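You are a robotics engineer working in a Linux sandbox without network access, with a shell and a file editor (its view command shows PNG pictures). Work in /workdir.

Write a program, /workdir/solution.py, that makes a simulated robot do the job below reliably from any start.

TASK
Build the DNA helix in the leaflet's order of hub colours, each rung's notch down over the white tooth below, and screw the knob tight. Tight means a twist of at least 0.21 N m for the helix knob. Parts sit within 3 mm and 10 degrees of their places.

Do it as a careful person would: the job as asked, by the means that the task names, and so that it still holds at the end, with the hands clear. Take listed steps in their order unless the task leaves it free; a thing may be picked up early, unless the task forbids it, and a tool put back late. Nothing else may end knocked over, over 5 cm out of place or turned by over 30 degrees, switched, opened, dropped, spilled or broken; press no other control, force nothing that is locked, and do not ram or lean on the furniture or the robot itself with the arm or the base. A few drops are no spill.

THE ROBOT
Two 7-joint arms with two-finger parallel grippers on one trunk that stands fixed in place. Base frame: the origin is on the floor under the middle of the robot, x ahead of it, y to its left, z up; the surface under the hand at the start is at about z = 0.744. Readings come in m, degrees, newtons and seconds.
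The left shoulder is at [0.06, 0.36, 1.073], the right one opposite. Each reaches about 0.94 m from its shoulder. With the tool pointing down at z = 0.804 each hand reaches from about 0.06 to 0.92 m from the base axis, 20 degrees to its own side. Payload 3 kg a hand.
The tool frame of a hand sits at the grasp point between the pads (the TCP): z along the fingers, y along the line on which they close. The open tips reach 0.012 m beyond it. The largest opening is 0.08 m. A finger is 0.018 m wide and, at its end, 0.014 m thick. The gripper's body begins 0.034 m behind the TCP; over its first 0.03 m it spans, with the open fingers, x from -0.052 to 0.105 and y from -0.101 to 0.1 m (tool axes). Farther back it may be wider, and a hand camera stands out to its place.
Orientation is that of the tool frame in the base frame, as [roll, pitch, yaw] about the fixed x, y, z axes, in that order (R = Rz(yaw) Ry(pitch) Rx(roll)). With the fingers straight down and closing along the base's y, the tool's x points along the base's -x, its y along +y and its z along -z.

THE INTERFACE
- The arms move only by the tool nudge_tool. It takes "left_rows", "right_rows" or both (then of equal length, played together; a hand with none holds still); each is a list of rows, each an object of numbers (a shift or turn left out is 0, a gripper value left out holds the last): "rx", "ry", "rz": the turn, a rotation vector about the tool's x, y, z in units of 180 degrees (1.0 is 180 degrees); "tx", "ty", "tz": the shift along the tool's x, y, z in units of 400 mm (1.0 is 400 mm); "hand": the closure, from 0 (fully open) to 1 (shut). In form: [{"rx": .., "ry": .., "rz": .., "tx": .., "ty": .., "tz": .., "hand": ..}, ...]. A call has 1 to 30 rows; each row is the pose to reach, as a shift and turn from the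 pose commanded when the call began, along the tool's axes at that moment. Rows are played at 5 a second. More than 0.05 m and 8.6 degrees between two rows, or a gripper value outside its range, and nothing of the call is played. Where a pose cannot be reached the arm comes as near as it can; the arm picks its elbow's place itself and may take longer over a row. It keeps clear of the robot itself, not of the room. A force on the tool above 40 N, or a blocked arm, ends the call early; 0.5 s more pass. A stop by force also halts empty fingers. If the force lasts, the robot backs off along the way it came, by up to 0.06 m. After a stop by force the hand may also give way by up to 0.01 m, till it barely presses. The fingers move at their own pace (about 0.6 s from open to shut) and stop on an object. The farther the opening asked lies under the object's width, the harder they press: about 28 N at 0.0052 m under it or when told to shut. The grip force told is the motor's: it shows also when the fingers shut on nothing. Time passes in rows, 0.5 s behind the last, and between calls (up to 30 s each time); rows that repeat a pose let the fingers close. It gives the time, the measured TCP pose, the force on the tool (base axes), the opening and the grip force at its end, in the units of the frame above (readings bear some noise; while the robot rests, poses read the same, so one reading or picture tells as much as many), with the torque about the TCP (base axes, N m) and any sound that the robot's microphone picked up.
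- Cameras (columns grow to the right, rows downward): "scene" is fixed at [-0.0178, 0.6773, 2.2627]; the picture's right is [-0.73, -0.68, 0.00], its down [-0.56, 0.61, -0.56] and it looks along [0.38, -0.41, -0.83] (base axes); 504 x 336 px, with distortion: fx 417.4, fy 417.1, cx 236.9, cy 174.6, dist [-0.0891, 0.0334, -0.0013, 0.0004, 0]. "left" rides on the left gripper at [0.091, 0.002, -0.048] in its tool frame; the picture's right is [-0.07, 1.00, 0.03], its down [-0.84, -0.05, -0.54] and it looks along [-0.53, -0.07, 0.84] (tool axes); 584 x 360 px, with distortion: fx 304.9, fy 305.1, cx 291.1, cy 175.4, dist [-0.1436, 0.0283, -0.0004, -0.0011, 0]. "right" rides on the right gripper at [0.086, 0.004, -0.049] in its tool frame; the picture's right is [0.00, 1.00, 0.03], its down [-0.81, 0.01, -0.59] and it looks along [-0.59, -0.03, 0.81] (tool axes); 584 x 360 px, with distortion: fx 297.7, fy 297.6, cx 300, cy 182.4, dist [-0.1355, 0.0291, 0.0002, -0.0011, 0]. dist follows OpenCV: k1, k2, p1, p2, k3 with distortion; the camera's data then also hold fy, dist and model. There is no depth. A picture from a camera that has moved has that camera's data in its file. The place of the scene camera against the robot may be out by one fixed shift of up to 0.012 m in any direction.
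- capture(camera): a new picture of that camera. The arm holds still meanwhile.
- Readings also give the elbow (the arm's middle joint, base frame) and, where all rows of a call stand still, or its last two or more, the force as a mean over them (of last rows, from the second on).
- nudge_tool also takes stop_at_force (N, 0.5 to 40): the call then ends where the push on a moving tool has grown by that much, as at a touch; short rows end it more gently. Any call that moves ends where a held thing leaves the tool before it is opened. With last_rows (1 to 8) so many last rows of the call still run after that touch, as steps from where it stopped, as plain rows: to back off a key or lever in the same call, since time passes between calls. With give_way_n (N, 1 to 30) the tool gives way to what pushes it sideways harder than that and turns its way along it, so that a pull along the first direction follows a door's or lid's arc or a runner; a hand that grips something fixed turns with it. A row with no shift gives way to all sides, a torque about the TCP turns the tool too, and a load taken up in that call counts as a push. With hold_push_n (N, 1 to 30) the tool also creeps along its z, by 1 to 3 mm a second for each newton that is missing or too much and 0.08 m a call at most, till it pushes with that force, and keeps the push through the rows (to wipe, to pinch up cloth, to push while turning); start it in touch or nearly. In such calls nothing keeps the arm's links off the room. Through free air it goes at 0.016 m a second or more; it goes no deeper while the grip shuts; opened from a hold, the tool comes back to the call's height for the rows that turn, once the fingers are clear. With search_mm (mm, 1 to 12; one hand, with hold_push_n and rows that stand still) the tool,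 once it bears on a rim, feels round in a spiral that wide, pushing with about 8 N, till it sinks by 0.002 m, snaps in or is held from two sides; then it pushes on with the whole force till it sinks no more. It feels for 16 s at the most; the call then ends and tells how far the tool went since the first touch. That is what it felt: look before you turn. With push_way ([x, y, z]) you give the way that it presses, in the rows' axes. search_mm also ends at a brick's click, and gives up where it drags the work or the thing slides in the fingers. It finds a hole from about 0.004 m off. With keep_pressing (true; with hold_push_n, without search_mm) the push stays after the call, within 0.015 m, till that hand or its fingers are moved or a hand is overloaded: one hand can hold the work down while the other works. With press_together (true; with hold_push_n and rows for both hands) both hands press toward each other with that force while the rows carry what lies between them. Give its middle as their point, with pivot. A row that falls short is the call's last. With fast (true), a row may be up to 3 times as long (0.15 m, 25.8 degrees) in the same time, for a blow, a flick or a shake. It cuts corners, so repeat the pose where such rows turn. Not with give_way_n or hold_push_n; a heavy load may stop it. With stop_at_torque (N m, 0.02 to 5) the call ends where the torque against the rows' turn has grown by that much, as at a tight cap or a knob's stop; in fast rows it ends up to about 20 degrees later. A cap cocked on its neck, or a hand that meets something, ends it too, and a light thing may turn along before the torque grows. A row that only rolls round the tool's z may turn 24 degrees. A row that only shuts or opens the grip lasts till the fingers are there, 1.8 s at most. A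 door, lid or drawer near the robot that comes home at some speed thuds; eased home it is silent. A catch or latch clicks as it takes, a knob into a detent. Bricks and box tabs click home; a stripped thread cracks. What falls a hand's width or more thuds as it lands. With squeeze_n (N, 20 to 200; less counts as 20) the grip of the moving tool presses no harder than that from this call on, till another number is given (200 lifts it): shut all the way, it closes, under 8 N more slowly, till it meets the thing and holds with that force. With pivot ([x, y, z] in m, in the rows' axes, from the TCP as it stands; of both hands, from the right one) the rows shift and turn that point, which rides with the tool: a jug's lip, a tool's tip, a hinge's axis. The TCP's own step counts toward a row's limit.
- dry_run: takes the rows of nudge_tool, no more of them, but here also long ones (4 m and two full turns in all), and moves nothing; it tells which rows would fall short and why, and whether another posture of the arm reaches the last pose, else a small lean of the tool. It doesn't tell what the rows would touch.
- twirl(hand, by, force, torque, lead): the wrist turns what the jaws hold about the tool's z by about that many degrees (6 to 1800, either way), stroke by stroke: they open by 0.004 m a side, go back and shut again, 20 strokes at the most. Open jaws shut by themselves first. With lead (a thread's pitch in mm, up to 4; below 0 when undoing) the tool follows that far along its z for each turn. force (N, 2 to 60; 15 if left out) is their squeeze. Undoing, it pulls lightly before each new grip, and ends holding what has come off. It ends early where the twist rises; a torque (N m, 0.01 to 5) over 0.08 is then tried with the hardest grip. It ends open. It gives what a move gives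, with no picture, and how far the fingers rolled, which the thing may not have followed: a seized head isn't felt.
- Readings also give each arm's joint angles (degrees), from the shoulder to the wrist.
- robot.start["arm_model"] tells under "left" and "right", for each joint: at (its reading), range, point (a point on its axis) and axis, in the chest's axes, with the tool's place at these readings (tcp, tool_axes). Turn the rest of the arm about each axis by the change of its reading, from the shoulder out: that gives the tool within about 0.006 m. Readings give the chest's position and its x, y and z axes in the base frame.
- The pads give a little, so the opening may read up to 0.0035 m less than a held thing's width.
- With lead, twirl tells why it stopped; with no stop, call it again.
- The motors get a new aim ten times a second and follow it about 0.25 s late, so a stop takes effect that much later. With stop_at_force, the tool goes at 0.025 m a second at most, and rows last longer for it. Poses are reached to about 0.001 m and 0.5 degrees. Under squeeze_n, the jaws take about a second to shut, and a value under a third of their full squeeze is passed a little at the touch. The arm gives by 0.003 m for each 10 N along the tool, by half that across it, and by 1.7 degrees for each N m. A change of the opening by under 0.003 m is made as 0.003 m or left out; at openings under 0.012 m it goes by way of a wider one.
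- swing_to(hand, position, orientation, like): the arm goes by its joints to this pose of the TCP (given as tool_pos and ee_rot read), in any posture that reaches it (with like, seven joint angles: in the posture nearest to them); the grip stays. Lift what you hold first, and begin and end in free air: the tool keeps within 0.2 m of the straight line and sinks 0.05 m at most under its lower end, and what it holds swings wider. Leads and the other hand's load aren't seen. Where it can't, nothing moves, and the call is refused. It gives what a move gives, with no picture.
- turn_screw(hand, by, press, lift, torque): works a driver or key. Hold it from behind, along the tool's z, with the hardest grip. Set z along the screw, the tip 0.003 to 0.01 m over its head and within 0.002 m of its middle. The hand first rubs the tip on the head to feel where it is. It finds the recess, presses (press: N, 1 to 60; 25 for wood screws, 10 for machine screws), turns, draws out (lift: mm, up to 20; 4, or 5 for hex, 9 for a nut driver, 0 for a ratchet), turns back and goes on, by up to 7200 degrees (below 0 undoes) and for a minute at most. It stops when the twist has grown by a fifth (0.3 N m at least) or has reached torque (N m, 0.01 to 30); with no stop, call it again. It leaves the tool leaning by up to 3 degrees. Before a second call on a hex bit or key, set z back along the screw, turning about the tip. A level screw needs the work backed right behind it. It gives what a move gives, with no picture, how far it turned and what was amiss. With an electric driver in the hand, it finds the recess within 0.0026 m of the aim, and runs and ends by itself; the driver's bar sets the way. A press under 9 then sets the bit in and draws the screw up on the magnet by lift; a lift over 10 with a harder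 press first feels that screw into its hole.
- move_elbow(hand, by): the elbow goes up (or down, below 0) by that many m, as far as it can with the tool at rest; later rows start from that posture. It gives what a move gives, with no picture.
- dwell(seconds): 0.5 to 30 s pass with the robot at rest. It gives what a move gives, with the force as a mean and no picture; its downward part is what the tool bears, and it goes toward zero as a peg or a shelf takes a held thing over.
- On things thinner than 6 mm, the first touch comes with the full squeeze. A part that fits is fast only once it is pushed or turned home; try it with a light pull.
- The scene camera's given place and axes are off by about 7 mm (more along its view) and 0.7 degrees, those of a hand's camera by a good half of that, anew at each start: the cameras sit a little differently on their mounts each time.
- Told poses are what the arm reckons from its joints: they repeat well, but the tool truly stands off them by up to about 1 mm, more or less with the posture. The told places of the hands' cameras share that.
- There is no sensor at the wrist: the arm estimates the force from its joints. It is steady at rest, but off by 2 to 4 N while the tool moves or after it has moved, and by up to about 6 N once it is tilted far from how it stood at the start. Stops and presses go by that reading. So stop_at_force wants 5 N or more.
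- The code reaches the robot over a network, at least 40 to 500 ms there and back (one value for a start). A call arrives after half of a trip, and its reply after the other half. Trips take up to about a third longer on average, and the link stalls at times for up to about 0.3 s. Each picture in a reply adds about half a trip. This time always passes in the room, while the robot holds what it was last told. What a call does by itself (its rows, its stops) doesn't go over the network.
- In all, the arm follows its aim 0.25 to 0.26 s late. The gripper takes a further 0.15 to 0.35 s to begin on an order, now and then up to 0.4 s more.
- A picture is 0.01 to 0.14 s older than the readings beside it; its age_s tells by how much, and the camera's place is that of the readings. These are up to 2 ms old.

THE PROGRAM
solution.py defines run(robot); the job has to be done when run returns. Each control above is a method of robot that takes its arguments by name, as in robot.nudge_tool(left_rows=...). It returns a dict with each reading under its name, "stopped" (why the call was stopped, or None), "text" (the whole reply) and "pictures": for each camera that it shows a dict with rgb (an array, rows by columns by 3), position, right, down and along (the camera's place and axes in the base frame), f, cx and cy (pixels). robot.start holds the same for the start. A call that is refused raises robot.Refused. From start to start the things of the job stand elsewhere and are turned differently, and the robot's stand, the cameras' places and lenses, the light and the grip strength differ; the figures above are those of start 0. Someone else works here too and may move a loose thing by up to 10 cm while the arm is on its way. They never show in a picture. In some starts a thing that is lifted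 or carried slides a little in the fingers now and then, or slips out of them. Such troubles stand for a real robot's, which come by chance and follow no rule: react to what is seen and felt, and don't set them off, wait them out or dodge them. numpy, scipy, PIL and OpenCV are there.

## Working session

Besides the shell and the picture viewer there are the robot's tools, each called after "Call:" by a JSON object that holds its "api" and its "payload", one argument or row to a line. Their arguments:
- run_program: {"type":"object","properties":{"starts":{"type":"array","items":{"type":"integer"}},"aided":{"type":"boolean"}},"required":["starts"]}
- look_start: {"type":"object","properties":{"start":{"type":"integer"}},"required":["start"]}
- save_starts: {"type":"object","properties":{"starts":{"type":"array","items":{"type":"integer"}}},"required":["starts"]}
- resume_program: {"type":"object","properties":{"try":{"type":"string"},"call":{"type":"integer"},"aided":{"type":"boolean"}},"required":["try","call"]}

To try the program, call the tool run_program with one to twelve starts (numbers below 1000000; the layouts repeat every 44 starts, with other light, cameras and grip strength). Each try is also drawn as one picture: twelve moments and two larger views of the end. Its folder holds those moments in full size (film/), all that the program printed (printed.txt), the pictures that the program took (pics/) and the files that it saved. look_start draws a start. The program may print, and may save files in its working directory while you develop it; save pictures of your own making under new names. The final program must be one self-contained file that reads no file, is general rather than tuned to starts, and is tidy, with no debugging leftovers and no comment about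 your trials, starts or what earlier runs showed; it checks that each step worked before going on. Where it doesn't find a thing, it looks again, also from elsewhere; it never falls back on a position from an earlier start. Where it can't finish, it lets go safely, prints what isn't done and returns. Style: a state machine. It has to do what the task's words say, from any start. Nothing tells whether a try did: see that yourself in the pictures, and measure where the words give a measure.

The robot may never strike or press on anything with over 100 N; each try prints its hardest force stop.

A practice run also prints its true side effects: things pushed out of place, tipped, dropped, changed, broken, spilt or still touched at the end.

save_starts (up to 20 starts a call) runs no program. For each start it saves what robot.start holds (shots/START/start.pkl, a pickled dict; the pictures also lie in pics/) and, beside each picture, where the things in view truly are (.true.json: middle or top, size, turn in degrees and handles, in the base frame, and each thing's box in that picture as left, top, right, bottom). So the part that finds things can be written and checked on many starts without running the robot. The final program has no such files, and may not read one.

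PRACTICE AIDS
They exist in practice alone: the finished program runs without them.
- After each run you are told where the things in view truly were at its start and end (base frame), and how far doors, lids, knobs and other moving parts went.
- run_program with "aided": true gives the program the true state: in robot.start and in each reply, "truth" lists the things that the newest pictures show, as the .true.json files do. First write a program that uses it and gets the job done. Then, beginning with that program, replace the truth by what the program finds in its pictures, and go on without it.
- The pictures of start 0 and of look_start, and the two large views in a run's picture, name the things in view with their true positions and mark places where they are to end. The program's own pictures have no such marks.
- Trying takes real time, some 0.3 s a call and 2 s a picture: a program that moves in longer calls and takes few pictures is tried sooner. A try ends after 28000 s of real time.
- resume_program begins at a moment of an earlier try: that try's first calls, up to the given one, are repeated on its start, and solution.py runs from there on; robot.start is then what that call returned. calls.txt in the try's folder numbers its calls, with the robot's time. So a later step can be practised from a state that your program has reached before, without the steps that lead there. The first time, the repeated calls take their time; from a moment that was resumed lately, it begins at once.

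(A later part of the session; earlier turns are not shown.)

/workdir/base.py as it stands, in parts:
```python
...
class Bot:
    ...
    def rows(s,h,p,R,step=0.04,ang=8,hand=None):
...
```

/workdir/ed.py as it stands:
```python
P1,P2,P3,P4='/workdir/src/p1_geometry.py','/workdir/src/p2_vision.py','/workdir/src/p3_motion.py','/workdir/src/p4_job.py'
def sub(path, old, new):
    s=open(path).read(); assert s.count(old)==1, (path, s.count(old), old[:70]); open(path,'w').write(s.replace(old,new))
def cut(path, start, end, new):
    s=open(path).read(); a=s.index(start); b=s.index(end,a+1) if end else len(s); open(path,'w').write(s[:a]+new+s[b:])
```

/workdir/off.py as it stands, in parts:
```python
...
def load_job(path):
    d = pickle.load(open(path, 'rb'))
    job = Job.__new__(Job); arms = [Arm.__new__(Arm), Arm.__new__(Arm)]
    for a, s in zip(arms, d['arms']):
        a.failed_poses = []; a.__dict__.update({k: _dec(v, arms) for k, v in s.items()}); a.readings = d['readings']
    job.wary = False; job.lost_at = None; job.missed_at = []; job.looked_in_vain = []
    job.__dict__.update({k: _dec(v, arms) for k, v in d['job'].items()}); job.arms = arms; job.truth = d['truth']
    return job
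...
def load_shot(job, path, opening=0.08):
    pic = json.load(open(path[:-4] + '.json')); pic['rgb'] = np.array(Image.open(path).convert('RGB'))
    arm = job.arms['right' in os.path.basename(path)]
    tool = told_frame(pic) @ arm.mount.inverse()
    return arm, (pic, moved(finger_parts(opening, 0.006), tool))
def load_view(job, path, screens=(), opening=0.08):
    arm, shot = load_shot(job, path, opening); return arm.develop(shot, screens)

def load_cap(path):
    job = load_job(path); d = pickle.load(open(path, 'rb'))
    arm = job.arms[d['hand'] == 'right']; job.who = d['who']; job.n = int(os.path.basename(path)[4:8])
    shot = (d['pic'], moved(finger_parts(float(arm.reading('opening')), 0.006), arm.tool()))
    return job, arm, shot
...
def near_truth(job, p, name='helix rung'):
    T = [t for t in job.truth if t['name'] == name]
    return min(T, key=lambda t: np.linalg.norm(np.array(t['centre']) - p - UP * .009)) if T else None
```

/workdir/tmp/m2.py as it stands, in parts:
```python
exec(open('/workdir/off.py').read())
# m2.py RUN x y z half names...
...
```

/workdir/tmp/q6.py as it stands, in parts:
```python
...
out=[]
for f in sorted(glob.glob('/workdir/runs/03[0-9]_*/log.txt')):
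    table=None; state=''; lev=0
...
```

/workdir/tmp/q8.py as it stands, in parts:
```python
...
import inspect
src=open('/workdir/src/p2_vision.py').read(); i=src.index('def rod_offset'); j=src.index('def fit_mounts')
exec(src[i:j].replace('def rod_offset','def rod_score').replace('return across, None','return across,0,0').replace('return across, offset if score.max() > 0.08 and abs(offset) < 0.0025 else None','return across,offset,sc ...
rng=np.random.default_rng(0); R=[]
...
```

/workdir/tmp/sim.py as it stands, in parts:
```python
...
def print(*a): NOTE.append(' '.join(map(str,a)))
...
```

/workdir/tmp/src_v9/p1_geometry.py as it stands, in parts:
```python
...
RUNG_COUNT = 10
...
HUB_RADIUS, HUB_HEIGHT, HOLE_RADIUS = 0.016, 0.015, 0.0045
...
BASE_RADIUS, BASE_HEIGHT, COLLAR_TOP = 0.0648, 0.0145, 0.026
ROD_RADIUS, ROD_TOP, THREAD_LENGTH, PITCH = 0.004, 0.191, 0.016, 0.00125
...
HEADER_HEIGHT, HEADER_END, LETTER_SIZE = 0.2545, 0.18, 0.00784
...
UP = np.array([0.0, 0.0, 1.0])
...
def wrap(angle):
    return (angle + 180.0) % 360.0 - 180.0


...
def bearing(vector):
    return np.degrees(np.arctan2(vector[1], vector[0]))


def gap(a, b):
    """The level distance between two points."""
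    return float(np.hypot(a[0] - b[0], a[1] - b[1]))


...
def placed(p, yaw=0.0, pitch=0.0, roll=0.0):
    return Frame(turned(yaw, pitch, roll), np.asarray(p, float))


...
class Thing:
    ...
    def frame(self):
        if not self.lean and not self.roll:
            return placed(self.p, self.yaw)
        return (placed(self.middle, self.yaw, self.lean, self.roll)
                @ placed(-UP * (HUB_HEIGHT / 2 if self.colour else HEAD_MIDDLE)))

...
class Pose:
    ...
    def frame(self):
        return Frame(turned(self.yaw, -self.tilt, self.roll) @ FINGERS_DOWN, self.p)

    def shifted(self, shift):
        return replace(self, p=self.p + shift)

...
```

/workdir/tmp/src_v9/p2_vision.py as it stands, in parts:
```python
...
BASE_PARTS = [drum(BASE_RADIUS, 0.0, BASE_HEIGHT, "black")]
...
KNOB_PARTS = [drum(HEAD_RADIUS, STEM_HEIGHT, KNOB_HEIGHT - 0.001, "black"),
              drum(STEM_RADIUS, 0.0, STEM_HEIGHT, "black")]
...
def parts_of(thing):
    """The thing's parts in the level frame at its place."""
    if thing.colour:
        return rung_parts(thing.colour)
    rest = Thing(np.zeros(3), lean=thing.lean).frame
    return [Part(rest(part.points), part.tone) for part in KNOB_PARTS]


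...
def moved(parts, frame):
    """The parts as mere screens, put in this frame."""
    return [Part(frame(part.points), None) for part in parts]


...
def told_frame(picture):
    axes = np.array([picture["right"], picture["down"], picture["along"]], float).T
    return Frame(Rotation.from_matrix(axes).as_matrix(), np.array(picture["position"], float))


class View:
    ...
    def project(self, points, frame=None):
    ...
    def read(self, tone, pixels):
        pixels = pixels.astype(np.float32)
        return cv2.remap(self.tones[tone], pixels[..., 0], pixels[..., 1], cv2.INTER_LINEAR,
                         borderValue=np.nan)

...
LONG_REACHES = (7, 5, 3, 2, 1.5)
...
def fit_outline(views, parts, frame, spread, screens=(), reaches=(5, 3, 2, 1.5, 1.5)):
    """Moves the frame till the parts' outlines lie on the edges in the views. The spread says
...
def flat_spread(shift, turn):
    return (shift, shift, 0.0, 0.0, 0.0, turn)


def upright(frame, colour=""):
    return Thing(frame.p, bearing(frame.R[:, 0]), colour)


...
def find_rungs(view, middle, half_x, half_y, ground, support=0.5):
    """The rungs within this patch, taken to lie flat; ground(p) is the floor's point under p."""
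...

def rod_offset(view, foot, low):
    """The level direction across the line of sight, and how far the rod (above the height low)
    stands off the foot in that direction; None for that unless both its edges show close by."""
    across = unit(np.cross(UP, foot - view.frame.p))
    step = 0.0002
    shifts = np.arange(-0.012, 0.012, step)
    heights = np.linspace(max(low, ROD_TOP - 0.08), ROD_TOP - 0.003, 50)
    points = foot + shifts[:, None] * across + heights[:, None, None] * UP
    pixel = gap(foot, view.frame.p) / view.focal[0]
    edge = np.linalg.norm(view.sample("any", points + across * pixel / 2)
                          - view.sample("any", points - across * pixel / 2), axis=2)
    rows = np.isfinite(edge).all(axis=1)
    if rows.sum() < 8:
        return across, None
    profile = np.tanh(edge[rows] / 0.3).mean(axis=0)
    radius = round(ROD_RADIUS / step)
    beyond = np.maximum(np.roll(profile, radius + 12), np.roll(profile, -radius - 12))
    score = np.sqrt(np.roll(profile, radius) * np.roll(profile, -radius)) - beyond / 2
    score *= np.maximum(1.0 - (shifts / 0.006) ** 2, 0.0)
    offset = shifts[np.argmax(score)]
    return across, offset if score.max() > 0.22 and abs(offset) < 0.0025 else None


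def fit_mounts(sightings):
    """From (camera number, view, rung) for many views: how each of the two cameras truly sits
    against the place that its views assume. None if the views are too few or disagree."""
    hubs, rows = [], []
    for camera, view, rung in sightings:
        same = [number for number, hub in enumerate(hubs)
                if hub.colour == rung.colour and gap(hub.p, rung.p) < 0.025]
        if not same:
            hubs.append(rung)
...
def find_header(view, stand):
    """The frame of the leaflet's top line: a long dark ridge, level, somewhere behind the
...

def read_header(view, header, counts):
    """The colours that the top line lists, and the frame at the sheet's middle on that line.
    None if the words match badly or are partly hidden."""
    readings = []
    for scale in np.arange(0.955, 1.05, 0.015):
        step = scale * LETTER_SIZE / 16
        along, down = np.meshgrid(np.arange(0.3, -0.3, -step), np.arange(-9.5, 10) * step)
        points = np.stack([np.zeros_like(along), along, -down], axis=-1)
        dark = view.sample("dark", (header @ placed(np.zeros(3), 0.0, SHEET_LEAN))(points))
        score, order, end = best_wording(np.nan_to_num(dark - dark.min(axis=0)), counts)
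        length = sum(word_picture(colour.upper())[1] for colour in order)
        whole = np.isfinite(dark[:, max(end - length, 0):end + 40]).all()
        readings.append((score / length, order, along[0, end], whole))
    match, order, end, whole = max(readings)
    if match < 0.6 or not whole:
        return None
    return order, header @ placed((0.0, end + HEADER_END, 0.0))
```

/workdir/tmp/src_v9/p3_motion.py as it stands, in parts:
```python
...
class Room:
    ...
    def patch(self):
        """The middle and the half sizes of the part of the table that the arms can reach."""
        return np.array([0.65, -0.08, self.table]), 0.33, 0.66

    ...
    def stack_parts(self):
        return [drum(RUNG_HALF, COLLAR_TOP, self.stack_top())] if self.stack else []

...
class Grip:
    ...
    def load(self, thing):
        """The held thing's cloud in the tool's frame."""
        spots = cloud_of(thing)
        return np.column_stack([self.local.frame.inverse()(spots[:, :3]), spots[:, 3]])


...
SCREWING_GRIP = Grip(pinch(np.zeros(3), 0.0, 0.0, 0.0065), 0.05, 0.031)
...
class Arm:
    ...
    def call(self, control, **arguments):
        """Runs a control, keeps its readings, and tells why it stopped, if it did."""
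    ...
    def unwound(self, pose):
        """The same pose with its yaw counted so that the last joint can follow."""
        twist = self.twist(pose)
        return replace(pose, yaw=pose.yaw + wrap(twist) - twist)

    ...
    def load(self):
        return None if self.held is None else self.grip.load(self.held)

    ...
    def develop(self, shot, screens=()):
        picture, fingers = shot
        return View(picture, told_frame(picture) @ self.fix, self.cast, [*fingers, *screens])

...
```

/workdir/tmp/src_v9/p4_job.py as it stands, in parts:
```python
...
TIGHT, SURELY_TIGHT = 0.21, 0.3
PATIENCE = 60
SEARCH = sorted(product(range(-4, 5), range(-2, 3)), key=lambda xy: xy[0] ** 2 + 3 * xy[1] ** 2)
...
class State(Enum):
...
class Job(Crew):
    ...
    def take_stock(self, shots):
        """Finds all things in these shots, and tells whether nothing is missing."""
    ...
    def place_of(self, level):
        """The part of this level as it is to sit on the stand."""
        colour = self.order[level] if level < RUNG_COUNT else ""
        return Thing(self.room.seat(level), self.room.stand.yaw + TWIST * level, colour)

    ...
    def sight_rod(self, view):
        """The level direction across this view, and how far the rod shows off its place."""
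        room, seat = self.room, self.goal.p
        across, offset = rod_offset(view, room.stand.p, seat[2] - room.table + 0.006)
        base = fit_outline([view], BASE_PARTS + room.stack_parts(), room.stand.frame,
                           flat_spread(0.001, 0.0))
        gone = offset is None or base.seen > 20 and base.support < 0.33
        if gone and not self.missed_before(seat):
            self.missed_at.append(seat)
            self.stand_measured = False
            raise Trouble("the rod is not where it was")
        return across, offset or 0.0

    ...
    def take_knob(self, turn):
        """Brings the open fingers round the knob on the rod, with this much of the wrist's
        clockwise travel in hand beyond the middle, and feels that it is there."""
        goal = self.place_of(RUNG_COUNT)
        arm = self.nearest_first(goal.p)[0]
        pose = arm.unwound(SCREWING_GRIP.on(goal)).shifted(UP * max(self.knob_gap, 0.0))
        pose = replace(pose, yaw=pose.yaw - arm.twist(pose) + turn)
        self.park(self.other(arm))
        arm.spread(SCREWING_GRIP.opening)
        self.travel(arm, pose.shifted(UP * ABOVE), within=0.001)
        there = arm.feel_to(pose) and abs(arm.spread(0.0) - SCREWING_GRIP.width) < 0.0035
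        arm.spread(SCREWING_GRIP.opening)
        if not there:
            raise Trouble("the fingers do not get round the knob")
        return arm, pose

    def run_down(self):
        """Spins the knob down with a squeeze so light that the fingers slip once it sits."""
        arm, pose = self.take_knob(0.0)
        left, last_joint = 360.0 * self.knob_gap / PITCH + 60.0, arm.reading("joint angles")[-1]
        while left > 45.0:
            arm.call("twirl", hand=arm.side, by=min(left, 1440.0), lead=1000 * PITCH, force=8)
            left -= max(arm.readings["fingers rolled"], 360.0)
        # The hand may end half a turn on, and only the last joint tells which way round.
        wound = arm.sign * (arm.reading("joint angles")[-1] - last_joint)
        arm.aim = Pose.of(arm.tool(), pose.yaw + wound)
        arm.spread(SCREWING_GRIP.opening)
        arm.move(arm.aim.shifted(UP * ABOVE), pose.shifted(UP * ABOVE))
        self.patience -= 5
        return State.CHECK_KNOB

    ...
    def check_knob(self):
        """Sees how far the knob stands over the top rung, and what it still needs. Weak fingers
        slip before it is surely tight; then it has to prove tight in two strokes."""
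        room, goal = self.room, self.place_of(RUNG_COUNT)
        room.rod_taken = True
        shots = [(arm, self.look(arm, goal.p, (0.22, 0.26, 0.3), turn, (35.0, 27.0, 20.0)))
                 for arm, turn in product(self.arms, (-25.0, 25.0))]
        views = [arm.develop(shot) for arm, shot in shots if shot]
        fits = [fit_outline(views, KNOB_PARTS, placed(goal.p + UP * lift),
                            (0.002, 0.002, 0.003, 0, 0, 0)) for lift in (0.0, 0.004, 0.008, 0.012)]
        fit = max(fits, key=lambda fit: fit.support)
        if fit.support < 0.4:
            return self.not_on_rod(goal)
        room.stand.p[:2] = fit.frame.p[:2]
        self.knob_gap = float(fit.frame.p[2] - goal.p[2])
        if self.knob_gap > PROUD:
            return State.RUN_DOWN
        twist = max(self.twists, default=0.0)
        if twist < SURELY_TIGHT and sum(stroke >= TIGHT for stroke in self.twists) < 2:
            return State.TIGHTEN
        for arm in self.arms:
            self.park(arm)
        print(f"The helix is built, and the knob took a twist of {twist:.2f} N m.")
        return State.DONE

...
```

View /workdir/tmp/v.png

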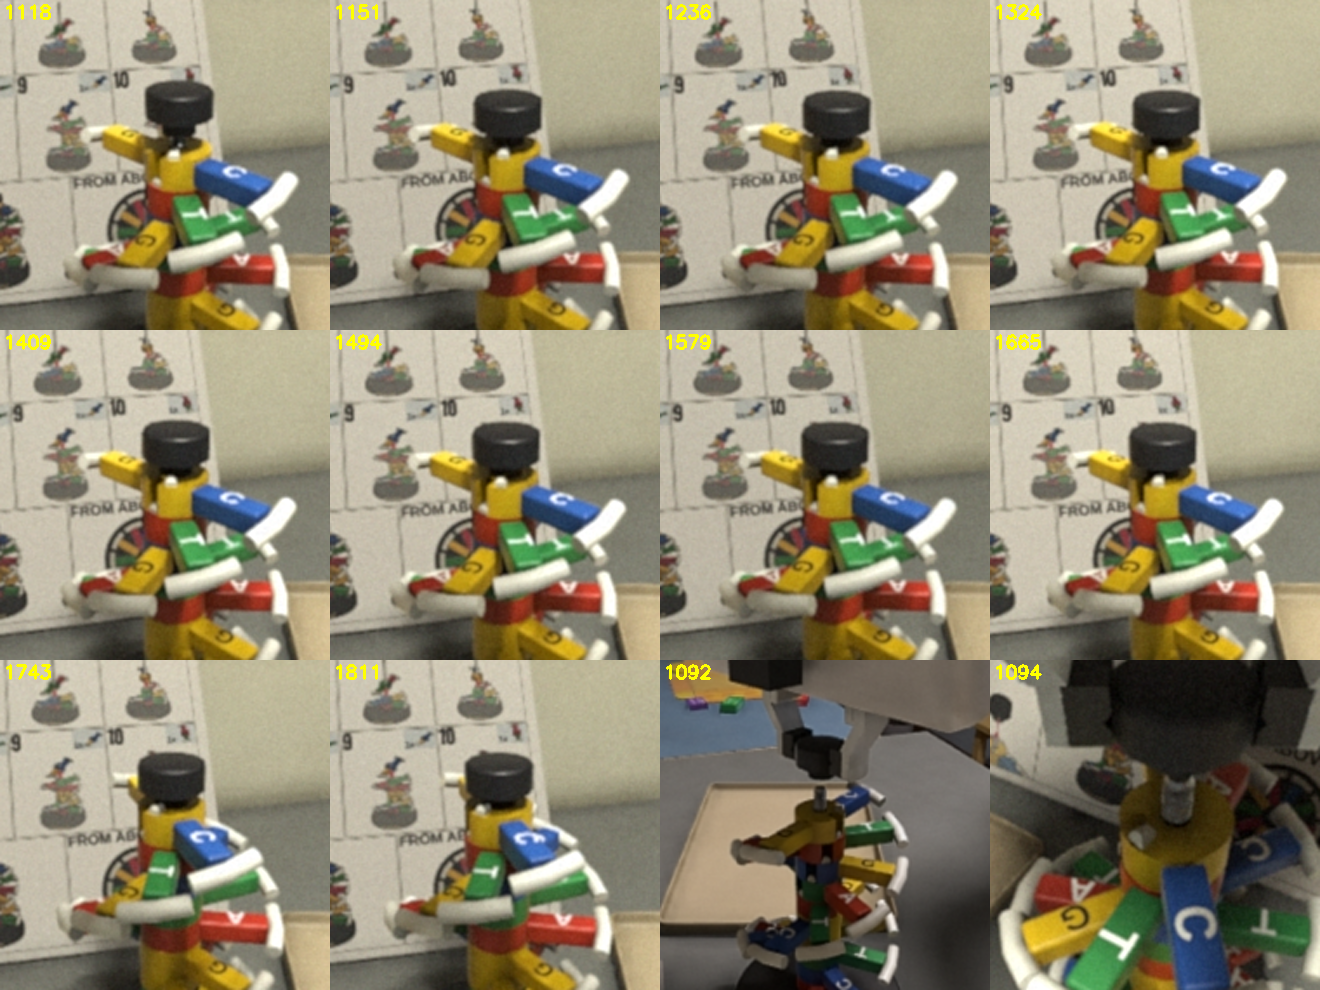

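```bash
cd /workdir; cat > tmp/k2.py <<'E'
import re,glob,numpy as np
for f in sorted(glob.glob('/workdir/runs/0[34][0-9]_*/log.txt')):
    on=False; out=[]
    for l in open(f):
        if 'STATE' in l: on='tighten' in l; zs=[]; ts=[]
        if on and 'hold_push' in l:
            zs.append(float(re.search(r'\} \[([^]]*)\]',l)[1].split(',')[2]))
        if on and '] twist' in l:
            m=re.findall(r'z \[([0-9.]+), ([0-9.]+)\]',l); tw=re.findall(r'(?:\(|\[| )(0\.[0-9]+)\)?[],]',l.split('] [')[0]+']')
            if len(m)==2:
                top=float(m[1][1])-.015
                out.append(f"{(zs[0]-.012-top)*1000:.1f}>{(zs[-1]-.012-top)*1000:.1f} n{len(zs)-1} t{float(tw[-1]):.2f}")
    if out: print(f.split('/')[3],' | '.join(out))
E
python tmp/k2.py | cut -c1-170
```

```text
033_start113 6.1>5.2 n24 t0.04 | 6.7>6.6 n9 t0.37
033_start23 6.6>5.9 n24 t0.14 | 7.4>3.8 n24 t0.22 | 7.3>5.8 n4 t0.36
033_start95 6.6>6.6 n4 t0.37
034_start20 7.7>6.6 n24 t0.13 | 6.7>5.8 n24 t0.17 | 6.9>3.8 n13 t0.33
034_start21 7.3>4.5 n20 t0.40
034_start22 6.9>4.5 n7 t0.32
034_start28 6.6>6.1 n24 t0.13 | 6.6>5.9 n10 t0.32
034_start29 6.1>5.7 n24 t0.17 | 6.6>5.6 n21 t0.35
034_start31 6.8>4.6 n22 t0.31
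034_start33 6.2>5.1 n24 t0.05 | 6.2>5.2 n24 t0.24 | 6.4>4.4 n10 t0.31
035_start107 7.7>6.7 n24 t0.12 | 7.4>6.3 n5 t0.31
035_start125 5.9>5.4 n3 t0.37
035_start26 7.4>6.8 n24 t0.07 | 7.3>6.8 n24 t0.12 | 6.9>6.7 n8 t0.36
035_start34 6.0>1.8 n12 t0.19 | 6.7>1.3 n13 t0.24 | 6.3>1.7 n13 t0.23
035_start36 7.3>6.4 n24 t0.03 | 7.7>7.2 n24 t0.17 | 7.8>6.6 n9 t0.37
035_start39 7.3>7.2 n10 t0.36
035_start41 6.8>3.4 n15 t0.37
035_start43 7.2>6.0 n18 t0.33
035_start99 6.9>3.9 n12 t0.31
039_start176 5.7>4.9 n24 t0.10 | 6.1>4.8 n24 t0.04 | 6.1>3.4 n9 t0.32
039_start180 7.5>7.4 n24 t0.09 | 8.3>7.6 n24 t0.21 | 8.3>5.6 n13 t0.30
039_start181 7.2>5.4 n13 t0.30
039_start186 6.4>5.6 n8 t0.31
039_start192 7.1>5.2 n16 t0.30
039_start193 7.3>6.7 n24 t0.09 | 7.9>6.4 n24 t0.23 | 7.5>6.5 n11 t0.34
039_start194 6.7>3.1 n24 t0.29 | 6.4>1.5 n9 t0.28
039_start208 6.2>5.8 n20 t0.35
039_start30 6.7>6.0 n3 t0.35
039_start34 7.2>3.0 n23 t0.31
039_start38 7.2>5.6 n18 t0.32
039_start40 7.1>6.9 n2 t0.31
040_start192 7.4>6.1 n5 t0.37
```

```bash
cd /workdir; cat > tmp/k3.py <<'E'
import re,glob,numpy as np
for f in sorted(glob.glob('/workdir/runs/0[34][0-9]_*/log.txt')):
    out=[]; y0=None
    for l in open(f):
        m=re.search(r'\] (table|tooth).* yaw (-?[0-9.]+)',l)
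        if m: y0=float(m[2])
        m=re.search(r'knobgap (-?[0-9.]+)',l)
        if m: out.append('g%.1f'%float(m[1]))
        m=re.search(r"twirl.*'by': ([0-9]+)",l)
        if m: out.append('by'+m[1]+('S' if 'STOP' in l else ''))
        m=re.search(r'fingers rolled: ([0-9]+)',l)
        if m: out[-1]+='>'+m[1]
        if '] rundown' in l or '] twist' in l:
            y=re.findall(r'yaw (-?[0-9.]+)',l)
            if len(y)==2 and y0 is not None: out.append('Y%+d'%((float(y[1])-y0+180)%360-180))
    if out: print(f.split('/')[3][4:].replace('start',''),' '.join(out))
E
python tmp/k3.py | cut -c1-150; grep -h -A1 "twirl.*STOP" runs/039_start40/log.txt | tail -2 | cut -c150-700
```

```text
113 g6.9 by1440>1070 by976>900 by76>76 Y+0 g-0.6 Y+0 g-0.8 Y+0 g-1.0
23 g6.8 by1440>1060 by956>900 by56>57 Y+0 g-0.4 Y+0 g-0.5 Y-1 g-1.0 Y-1 g-0.9
95 g7.5 by1440>1060 by1157>900 by257>257 Y+0 g-0.1 Y-1 g-0.4
20 g6.7 by1440>1050 by936>900 Y+0 g-0.1 Y+0 g-0.4 Y+0 g-0.8 Y-1 g-0.9
21 g7.2 by1440>1050 by1086>900 by186>187 Y+0 g-0.3 Y+0 g-0.4
22 g7.4 by1440>1050 by1148>900 by248>248 Y-1 g-0.3 Y-3 g-0.3
28 g6.9 by1440>1060 by982>900 by82>83 Y+0 g-0.4 Y+0 g-0.3 Y+0 g-0.8
29 g6.8 by1440>1050 by966>900 by66>66 Y+0 g-0.4 Y+0 g-0.9 Y+0 g-0.8
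31 g7.2 by1440>1050 by1091>900 by191>192 Y+0 g-0.5 Y+0 g-0.5
33 g6.7 by1440>1050 by934>920 Y+0 g-0.4 Y+0 g-0.7 Y+0 g-0.8 Y+0 g-0.9
107 g6.9 by1440>1070 by979>900 by79>79 Y+0 g0.2 Y+0 g-0.7 Y-1 g-0.1
125 g7.8 by1440>1050 by1264>930 by334S>250 Y-2 g0.0 Y-2 g-0.1
26 g6.6 by1440>1070 by893>880 Y+0 g0.3 Y+0 g-0.2 Y+0 g-0.6 Y+0 g-0.6
34 g8.0 by1440>1020 by1345>900 by445S>266 by85S>36 Y-2 g-0.2 Y-2 g-0.2 Y-4 g-0.1 Y-5 g-0.0
36 g6.7 by1440>1050 by943>900 Y+0 g-0.1 Y+0 g-0.5 Y+0 g-1.1 Y+0 g-1.1
39 g7.3 by1440>1050 by1099>900 by199>200 Y+0 g0.0 Y+0 g-0.1
41 g7.4 by1440>1050 by1131>900 by231>231 Y+0 g-0.2 Y-3 g-0.1
43 g7.1 by1440>1050 by1064>900 by164>164 Y+0 g-0.1 Y+0 g-0.8
99 g7.5 by1440>1050 by1175>900 by275>275 Y-8 g-0.3 Y-8 g-0.2
34 by180S>8
176 g6.7 by1440>1050 by929>900 Y+0 g-0.0 Y+0 g-0.7 Y+0 g-0.9 Y+0 g-0.9
180 g6.6 by1440>1050 by922>900 Y+0 g-0.6 Y+0 g-0.8 Y+0 g-1.2 Y-3 g-1.3
181 g7.4 by1440>1050 by1134>900 by234>234 Y+0 g-0.4 Y+0 g-0.6
186 g7.3 by1440>1080 by1079>900 by179>180 g0.0 Y+0 g-0.0
192 g7.3 by1440>1070 by1097>900 by197>198 Y+0 g-0.2 Y+0 g-0.3
193 g6.5 by1440>1070 by857>858 Y+0 g-0.2 Y+0 g-0.7 Y+0 g-1.1 Y+0 g-1.1
194 g7.2 by1440>1050 by1083>900 by183>184 Y+0 g-0.5 Y+0 g-0.7 Y-3 g-0.6
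208 g7.0 by1440>1050 by1041>900 by141>141 Y+0 g-0.0 Y+0 g-0.3
30 g7.9 by1440>1050 by1275>900 by375S>296 Y-1 g-0.1 Y-1 g-0.0
34 g7.1 by1440>1080 by1030>900 by130>130 Y-1 g-0.2 Y-1 g-0.5
38 g7.2 by1440>1060 by1060>900 by160>160 Y+0 g-0.7 Y-1 g-0.8
40 g8.2 by1440>1050 by1380>890 by490S>275 by130S>15 Y-13 g0.3 Y-13 g0.4
192 g7.4 by1440>1050 by1152>900 by252>252 g-0.4 g-0.4
-0.5, 2.2] T [-0.14, 0.11, -0.07] op 0.0471 J [-5, 16, 32, 124, -12, 43, -152] STOP it turns too hard, or the strokes slip, at about 0.60 N m 
```

```bash
cd /workdir; cat > tmp/rp.py <<'E'
exec(open('/workdir/off.py').read())
def rebuild(run):
    """A calibrated job from a plain run's pictures."""
    job=load_job('/workdir/runs/039_start40/st_0002_survey.pkl'); job.survey_shots=[]
    P=sorted(glob.glob(f'/workdir/runs/{run}/pics/*_[lr]*.png'),key=lambda p:int(os.path.basename(p).split('_')[0]))
    P=[p for p in P if not os.path.basename(p).startswith('000')]
    J=[json.load(open(p[:-4]+'.json')) for p in P]; pos=np.array([j['position'] for j in J])
    nxt=[i for i in range(8,len(P)) if gap(pos[i],pos[2])<.003 and gap(pos[i+1],pos[3])<.003][0]
    shots=[load_shot(job,p) for p in P[2:nxt]]
    job.take_stock(shots[:4]); room=job.room
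    table=.744+np.mean(pos[nxt:nxt+4,2]-pos[2:6,2])
    for t in [room.stand,*room.trays,*room.rungs]: t.p[2]+=table-room.table
    room.table=table
    for _ in range(2):
        fixes=fit_mounts([(job.arms.index(a),a.develop(s),r) for a,s in shots for r in find_rungs(a.develop(s),*room.patch(),room.ground)])
        for a,f in zip(job.arms,fixes): a.fix=a.fix@f
    job.calibrated=True; job.take_stock([load_shot(job,p) for p in P[nxt:nxt+4]])
    job.P,job.pos,job.nxt=P,pos,nxt
    job.surveys=[i for i in range(2,len(P)-1) if gap(pos[i],pos[2])<.003 and gap(pos[i+1],pos[3])<.003]
    return job
E
cat > tmp/q9.py <<'E'
exec(open('/workdir/tmp/rp.py').read())
for run in sys.argv[1:]:
    job=rebuild('041_start'+run); n=lambda i:os.path.basename(job.P[i])[:-4]
    print(run,round(job.room.table,4),job.room.stand.p.round(4),[(a.fix.p*1000).round(1) for a in job.arms],[(n(i-2),n(i-1)) for i in job.surveys[3:]])
E
ls runs/039_start40/st_000*; python tmp/q9.py 4401 4689 4737 4833
```

```text
runs/039_start40/st_0002_survey.pkl
4401 0.7417 [ 0.7648 -0.0427  0.7417] [array([-1.5, -2.1,  0.9]), array([  6.7,   4.2, -12.3])] [('267_right', '275_left'), ('373_right', '382_left'), ('454_left', '461_left'), ('613_left', '615_right'), ('1012_left', '1014_right')]
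4689 0.7495 [ 0.6828 -0.0433  0.7495] [array([-1.6, -5.7, -4.6]), array([ 1. ,  0.9, -5. ])] [('147_right', '155_right'), ('549_left', '557_left'), ('638_right', '652_left'), ('721_left', '730_left')]
4737 0.7304 [ 0.6973 -0.1576  0.7304] [array([ 2.8, -0.4,  3.7]), array([-0. , -1.3, -0.9])] [('174_right', '180_right'), ('711_right', '715_right'), ('891_left', '893_right')]Traceback (most recent call last):
  File "/workdir/tmp/q9.py", line 3, in <module>
    job=rebuild('041_start'+run); n=lambda i:os.path.basename(job.P[i])[:-4]
  File "<string>", line 16, in rebuild
TypeError: 'NoneType' object is not iterable
```

```bash
cd /workdir; cat > tmp/q10.py <<'E'
exec(open('/workdir/tmp/rp.py').read())
src=open('/workdir/src/p2_vision.py').read(); i=src.index('def rod_offset'); j=src.index('def fit_mounts')
exec(src[i:j].replace('def rod_offset','def rod_score').replace('return across, None','return across,0,0').replace('return across, offset if score.max() > 0.22 and abs(offset) < 0.0025 else None','return across,offset,score.max()'))
ims=[]
for run,cases in (('4401',((613,4),(615,4),(1012,10),(1014,10),(1092,10),(1094,10))),('4737',((891,10),(893,10))),('4689',((638,5),))):
    job=rebuild('041_start'+run); room=job.room
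    for n,lev in cases:
        path=glob.glob(f'/workdir/runs/041_start{run}/pics/{n}_*.png')[0]; v=load_view(job,path,opening=.03)
        room.stack=[None]*lev
        a,o,s=rod_score(v,room.stand.p,COLLAR_TOP+.015*lev+.006)
        b=fit_outline([v],BASE_PARTS+room.stack_parts(),room.stand.frame,flat_spread(.001,0))
        print(run,n,round(o*1000,1),round(s,2),round(b.support,2),b.seen)
        im=v.picture['rgb'].copy()
        for q in v.project(room.stand.frame(np.vstack([BASE_PARTS[0].points[::2],[UP*ROD_TOP]]))): cv2.circle(im,(int(q[0]),int(q[1])),1,(255,0,255),-1)
        ims.append(cv2.resize(im[::-1,::-1],(467,288)))
Image.fromarray(np.vstack([np.hstack(ims[i:i+3]) for i in range(0,9,3)])).save('/workdir/tmp/v.png')
E
python tmp/q10.py
```

```text
4401 613 1.2 0.56 0.24 38
4401 615 -0.2 0.54 0.31 39
4401 1012 0.6 0.85 0.69 93
4401 1014 0.4 0.78 0.92 104
4401 1092 0.4 0.86 0.69 93
4401 1094 0.4 0.62 0.92 105
4737 891 0.2 0.82 0.77 90
4737 893 0 0 0.3 23
4689 638 0 0 0.0 0
```

View /workdir/tmp/v.png

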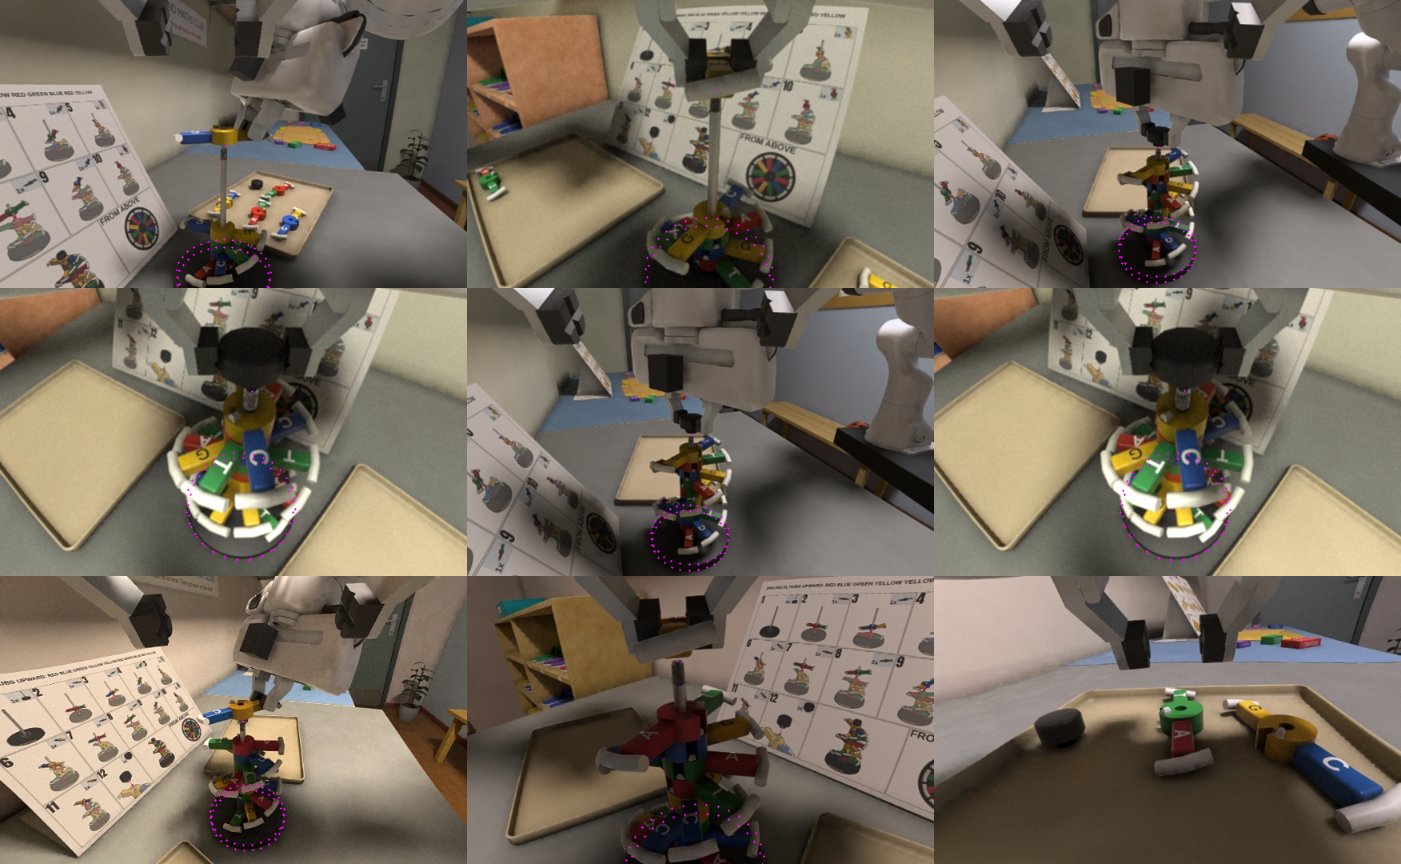

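```bash
cd /workdir; cat > tmp/q11.py <<'E'
exec(open('/workdir/off.py').read())
A=[]
for d in sorted(glob.glob('/workdir/runs/03[459]_*')):
    F=sorted(glob.glob(d+'/cap_*_check_knob_*.pkl'))
    if len(F)<4: continue
    last=int(os.path.basename(sorted(glob.glob(d+'/st_*_check_knob.pkl'))[-1])[3:7])
    views=[]
    for f in F:
        if int(os.path.basename(f)[4:8])>last: job,arm,shot=load_cap(f); views.append(arm.develop(shot))
    goal=job.place_of(10)
    k=fit_outline(views,KNOB_PARTS,placed(goal.p),(.002,.002,.003,0,0,0))
    top=job.place_of(9)
    r=fit_outline(views,parts_of(top),placed(top.p,top.yaw),(.001,.001,.003,0,0,8.),moved(KNOB_PARTS,k.frame),reaches=LONG_REACHES)
    t=near_truth(job,top.p)
    A.append(((k.frame.p[2]-goal.p[2])*1000,(r.frame.p[2]-top.p[2])*1000,r.support,wrap(upright(r.frame).yaw-top.yaw)))
A=np.array(A); print(A.round(1).T.tolist()); print(A[:,0].mean(),A[:,0].std(),(A[:,0]-A[:,1]).mean(),(A[:,0]-A[:,1]).std())
E
python tmp/q11.py
```

```text
[[-0.9, -0.4, -0.3, -0.8, -0.8, -0.6, -0.9, -0.2, -0.1, -0.6, -0.0, -1.0, -0.1, -0.2, -0.8, -0.2, -0.9, -1.3, -0.6, -0.0, -0.3, -1.1, -0.6, -0.4, -0.0, -0.6, -0.8, 0.4], [-1.0, -0.2, -0.4, -1.0, -1.1, -0.3, -0.7, 0.1, -0.3, -0.8, 0.2, -1.4, 0.2, -0.1, -0.5, 0.1, -1.1, -1.4, -0.6, 0.0, -0.2, -1.0, -0.9, -0.0, 0.0, -0.2, -0.7, 0.5], [0.6, 0.6, 0.6, 0.7, 0.7, 0.7, 0.6, 0.7, 0.7, 0.7, 0.6, 0.7, 0.7, 0.6, 0.7, 0.6, 0.7, 0.6, 0.7, 0.6, 0.6, 0.7, 0.7, 0.6, 0.6, 0.7, 0.6, 0.6], [-1.5, -1.7, -2.9, -0.8, -2.8, -2.5, -2.0, -1.7, -2.5, -1.8, -4.3, -1.5, -0.8, -4.7, -1.1, -9.2, -2.5, -4.6, 0.3, 0.8, -1.2, -1.1, -3.9, -1.1, 0.4, -2.1, -1.1, -11.9]]
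-0.5051505116705451 0.40147648351624426 -0.04673365015585494 0.20703197635718126
```

```bash
cd /workdir; cat > tmp/e14.py <<'E'
import sys; sys.path.insert(0,'/workdir')
from ed import *
sub(P2,'''    stands off the foot in that direction; None for that unless both its edges show close by."""''',
'''    stands off the foot in that direction: 0 if it is hidden, None if its edges are not there."""''')
sub(P2,'''    if rows.sum() < 8:
        return across, None
''','''    if rows.sum() < 8:
        return across, 0.0
''')
sub(P4,'base.seen > 20 and','base.seen > 70 and')
sub(P4,'PATIENCE = 60','OVER_TOOTH = 0.0035\nPATIENCE = 120')
sub(P4,'''        clockwise travel in hand beyond the middle, and feels that it is there."""''',
'''        clockwise travel in hand beyond the middle, and feels that it is there. They take it
        high up, or they might catch the top rung's tooth and drag the rungs round."""''')
sub(P4,'''        pose = arm.unwound(SCREWING_GRIP.on(goal)).shifted(UP * max(self.knob_gap, 0.0))
''','''        pose = SCREWING_GRIP.on(goal).shifted(UP * (max(self.knob_gap, 0.0) + OVER_TOOTH))
''')
sub(P4,'''        """Spins the knob down with a squeeze so light that the fingers slip once it sits."""''',
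'''        """Spins the knob down to just short of its seat, with a light squeeze."""''')
sub(P4,'''360.0 * self.knob_gap / PITCH + 60.0''','''360.0 * self.knob_gap / PITCH - 60.0''')
sub(P4,'''            arm.call("twirl", hand=arm.side, by=min(left, 1440.0), lead=1000 * PITCH, force=8)
''','''            if arm.call("twirl", hand=arm.side, by=min(left, 1440.0), lead=1000 * PITCH, force=8):
                break
''')
sub(P4,'''        self.knob_gap = float(fit.frame.p[2] - goal.p[2])
''','''        rung = self.place_of(RUNG_COUNT - 1)
        top = fit_outline(views, parts_of(rung), rung.frame, (0.001, 0.001, 0.003, 0, 0, 8.0),
                          moved(KNOB_PARTS, fit.frame), LONG_REACHES)
        seat = (top.frame if top.support > 0.4 else rung).p[2] + HUB_HEIGHT
        self.knob_gap = float(fit.frame.p[2] - seat)
        if self.came_from is State.THREAD:
            self.patience = PATIENCE
''')
E
python tmp/e14.py; grep -h "twirl" runs/0[34]*/log.txt | grep -o "STOP.*" | cut -c1-50 | sort | uniq -c
cat > tmp/q12.py <<'E'
exec(open('/workdir/off.py').read())
run=sys.argv[1]
P=sorted(glob.glob(f'/workdir/runs/{run}/pics/*_[lr]*.png'),key=lambda p:int(os.path.basename(p).split('_')[0]))
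P=[p for p in P if not os.path.basename(p).startswith('000')]
pos=np.array([json.load(open(p[:-4]+'.json'))['position'] for p in P])
S=[i for i in range(2,len(P)-1) if gap(pos[i],pos[2])<.004 and gap(pos[i+1],pos[3])<.004]
for i in S: print(' '.join(os.path.basename(p).split('_')[0]+os.path.basename(p).split('_')[1][0]+'|'*(k==2) for k,p in enumerate(P[max(i-3,0):i+16])))
E
python tmp/q12.py 041_start4881
```

```text
      6 STOP it turns too hard, or the strokes slip, at ab
      1 STOP the twist at the wrist rose to the torque ask
001l 002r 005l| 008l 012r 015r 033l 037l 040l 044l 047l 051l 054l 060r 064r 067r 071r 074r
074r 078r 081r| 085l 088l 092r 095r 100r 103r 107l 110l 113r 117r 122l 125l 130l 135r 138r 143r
095r 100r 103r| 107l 110l 113r 117r 122l 125l 130l 135r 138r 143r 150l 153l 156r 159r 164l 168l
135r 138r 143r| 150l 153l 156r 159r 164l 168l 172l 177r 182r 185r 190l 194l 197l 202l 212r 229r
813r 816r 824r| 842l 846l 851r 854r 857l 860l 863l 867r 870r 874r 877r 880r 883r 886r 893r 900l
883r 886r 893r| 900l 903l 908r 911r 914r 917r 921r 924r 942l 946l 951r 954r 958r 961r 964r 967r
917r 921r 924r| 942l 946l 951r 954r 958r 961r 964r 967r 973r 986l 989l 994r 998r 1001r 1004r 1007r
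964r 967r 973r| 986l 989l 994r 998r 1001r 1004r 1007r 1010r 1016r 1031l 1034l 1038l 1041l 1049l 1067l 1070l
1073l 1076l 1083l| 1100l 1103l 1108r 1111r 1114l 1117l 1121l 1124l 1130l 1140r 1142l 1147r 1156l 1159l 1166r 1170r
```

```bash
cd /workdir; cat > tmp/m3.py <<'E'
import sys,glob,cv2,numpy as np
from PIL import Image
ims=[]
for n in sys.argv[2:]:
    im=np.array(Image.open(glob.glob(f'/workdir/runs/{sys.argv[1]}/pics/{int(n):03d}_*.png')[0]).convert('RGB'))[::-1,::-1]
    im=cv2.resize(im,(400,247),interpolation=cv2.INTER_AREA).copy(); cv2.putText(im,n,(3,18),0,.6,(255,255,0),2); ims.append(im)
while len(ims)%4: ims.append(ims[0]*0)
Image.fromarray(np.vstack([np.hstack(ims[i:i+4]) for i in range(0,len(ims),4)])).save('/workdir/tmp/v.png')
E
python tmp/m3.py 041_start4881 816 824 886 893 914 924 967 973 1010 1016 1041 1049 1076 1083 1124 1130
```

```text
(no output)
```

View /workdir/tmp/v.png

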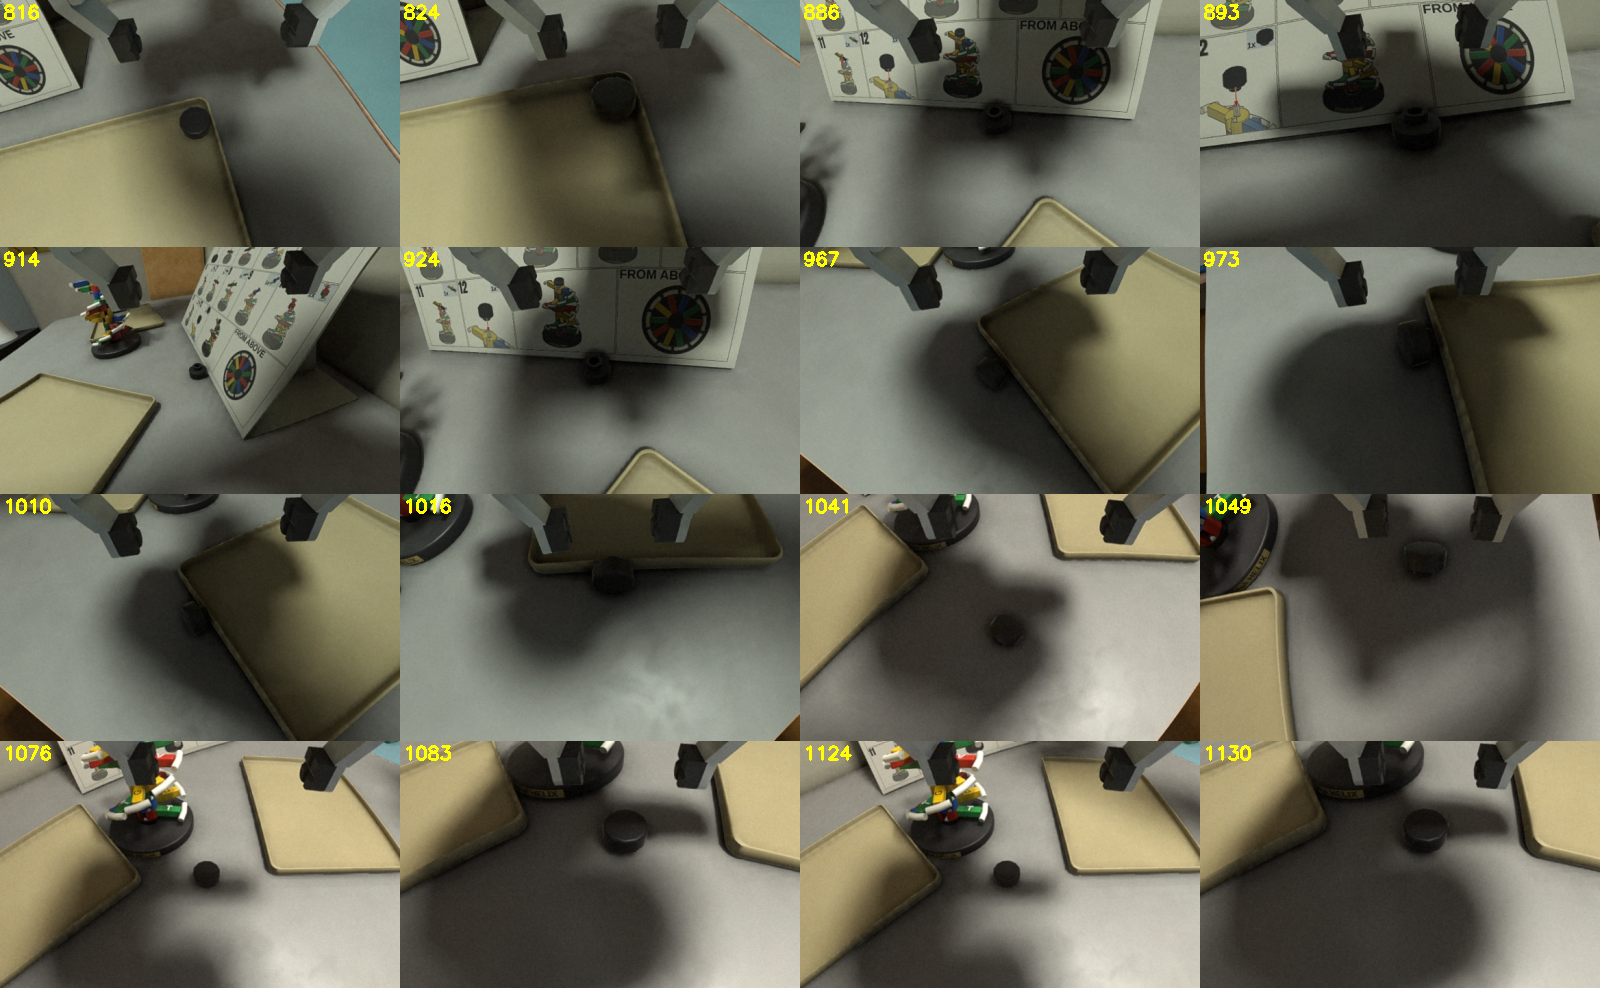

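```bash
cd /workdir; cat > tmp/q13.py <<'E'
exec(open('/workdir/tmp/rp.py').read())
src=open('/workdir/src/p2_vision.py').read(); i=src.index('def read_header')
exec(src[i:].replace('    if match < 0.6','    print("  ",round(match,2),"".join(c[0] for c in order),round(end,3),whole)\n    if match < 0.6'))
job=rebuild(sys.argv[1]); room=job.room
counts=Counter(r.colour for r in room.rungs); print(counts,[os.path.basename(job.P[i]) for i in job.surveys])
S=job.surveys
for a,b in ((S[1]+4,S[2]),(S[2]+4,S[3])):
  for i in range(a,b):
    v=load_view(job,job.P[i]); h=find_header(v,room.stand.p); print(os.path.basename(job.P[i]),job.pos[i],h and (h.p.round(3),round(bearing(h.R[:,0]))))
    if h: read_header(v,h,counts)
E
python tmp/q13.py 041_start4449
```

```text
Counter({'red': 3, 'yellow': 3, 'green': 2, 'blue': 2}) ['005_left.png', '086_left.png', '108_left.png', '128_left.png', '334_left.png', '573_left.png']
101_right.png [ 0.5335 -0.1122  1.1481] (array([ 1.009, -0.082,  0.989]), -2)
   0.6 rbgyyrgbry -0.206 True
122_right.png [ 0.5334 -0.1115  1.1478] (array([ 1.011, -0.081,  0.989]), -1)
   0.62 rbgyyrgbry -0.208 True
125_right.png [ 0.7135 -0.1754  1.1097] (array([ 1.011, -0.084,  0.989]), -2)
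   0.85 rbgyyrgbry -0.205 True
```

```bash
cd /workdir; cat > tmp/q14.py <<'E'
exec(open('/workdir/off.py').read())
src=open('/workdir/src/p2_vision.py').read(); i=src.index('def read_header')
exec(src[i:].replace('    if match < 0.6','    return round(float(match),2),"".join(c[0] for c in order)=="rbgyyrgbry",bool(whole),header((0,end+HEADER_END,0))\n    if match < 0.6'))
counts=Counter({'red': 3, 'yellow': 3, 'green': 2, 'blue': 2}); bad=[]
for d in sorted(glob.glob('/workdir/runs/03[0-9]_*')):
    F=sorted(glob.glob(d+'/cap_*_read_*.pkl')); out=[]
    for f in F:
        job,arm,shot=load_cap(f); v=arm.develop(shot); h=find_header(v,job.room.stand.p)
        r=h and read_header(v,h,counts); out.append(r and f"{r[0]}{'' if r[1] else '!'}{'' if r[2] else 'h'}")
        if h and f==F[0]:
            bad+=[read_header(v,h@placed((0,0,z)),counts)[0] for z in (-.03,.04)]
            dx=h.p[0]-job.room.stand.p[0]; dist=np.linalg.norm(h.p-v.frame.p); lat=gap(h.p,r[3])
    if F: print(d[23:],*out,f'dx{dx:.2f} d{dist:.2f} l{lat:.2f}',end=' | ')
print(sorted(bad)[-6:])
E
python tmp/q14.py
```

```text
113 0.78 0.88 dx0.34 d0.50 l0.03 | 23 0.82 0.87 dx0.27 d0.40 l0.03 | 95 0.8 0.79 dx0.30 d0.42 l0.03 | 20 0.68 0.88 dx0.37 d0.48 l0.03 | 21 0.67 0.87 dx0.34 d0.47 l0.03 | 22 0.83 0.89 dx0.33 d0.48 l0.03 | 28 0.76 0.7 dx0.33 d0.46 l0.03 | 29 0.78 0.91 dx0.35 d0.46 l0.02 | 30 0.66 0.81 dx0.35 d0.46 l0.03 | 31 0.86 0.91 dx0.27 d0.42 l0.03 | 33 0.66 0.83 dx0.38 d0.50 l0.02 | 107 0.76 0.85 dx0.33 d0.46 l0.03 | 125 0.71 0.89 dx0.37 d0.49 l0.03 | 26 0.76 0.9 dx0.37 d0.48 l0.02 | 30 0.65 0.82 dx0.35 d0.46 l0.03 | 34 0.68 0.88 dx0.35 d0.46 l0.03 | 36 0.69 0.89 dx0.38 d0.50 l0.03 | 38 0.83 0.9 dx0.32 d0.43 l0.02 | 39 0.68 0.86 dx0.35 d0.46 l0.01 | 40 0.78 0.88 dx0.35 d0.48 l0.03 | 41 0.69 0.87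 dx0.33 d0.44 l0.03 | 43 0.86 0.9 dx0.30 d0.43 l0.02 | 99 0.73 0.89 dx0.39 d0.51 l0.02 | 176 0.73 0.89 dx0.32 d0.43 l0.03 | 180 0.64 0.86 dx0.41 d0.52 l0.03 | 181 0.77 0.89 dx0.39 d0.49 l0.01 | 186 0.66 0.84 dx0.39 d0.50 l0.01 | 192 0.79 0.86 dx0.30 d0.42 l0.03 | 193 0.79 0.91 dx0.33 d0.45 l0.02 | 194 0.8 0.9 dx0.38 d0.49 l0.03 | 208 0.75 0.9 dx0.39 d0.50 l0.02 | 30 0.67 0.81 dx0.35 d0.47 l0.03 | 34 0.72 0.88 dx0.35 d0.46 l0.03 | 38 0.84 0.89 dx0.32 d0.43 l0.02 | 40 0.78 0.88 dx0.35 d0.48 l0.03 | [0.37, 0.37, 0.37, 0.37, 0.38, 0.38]
```

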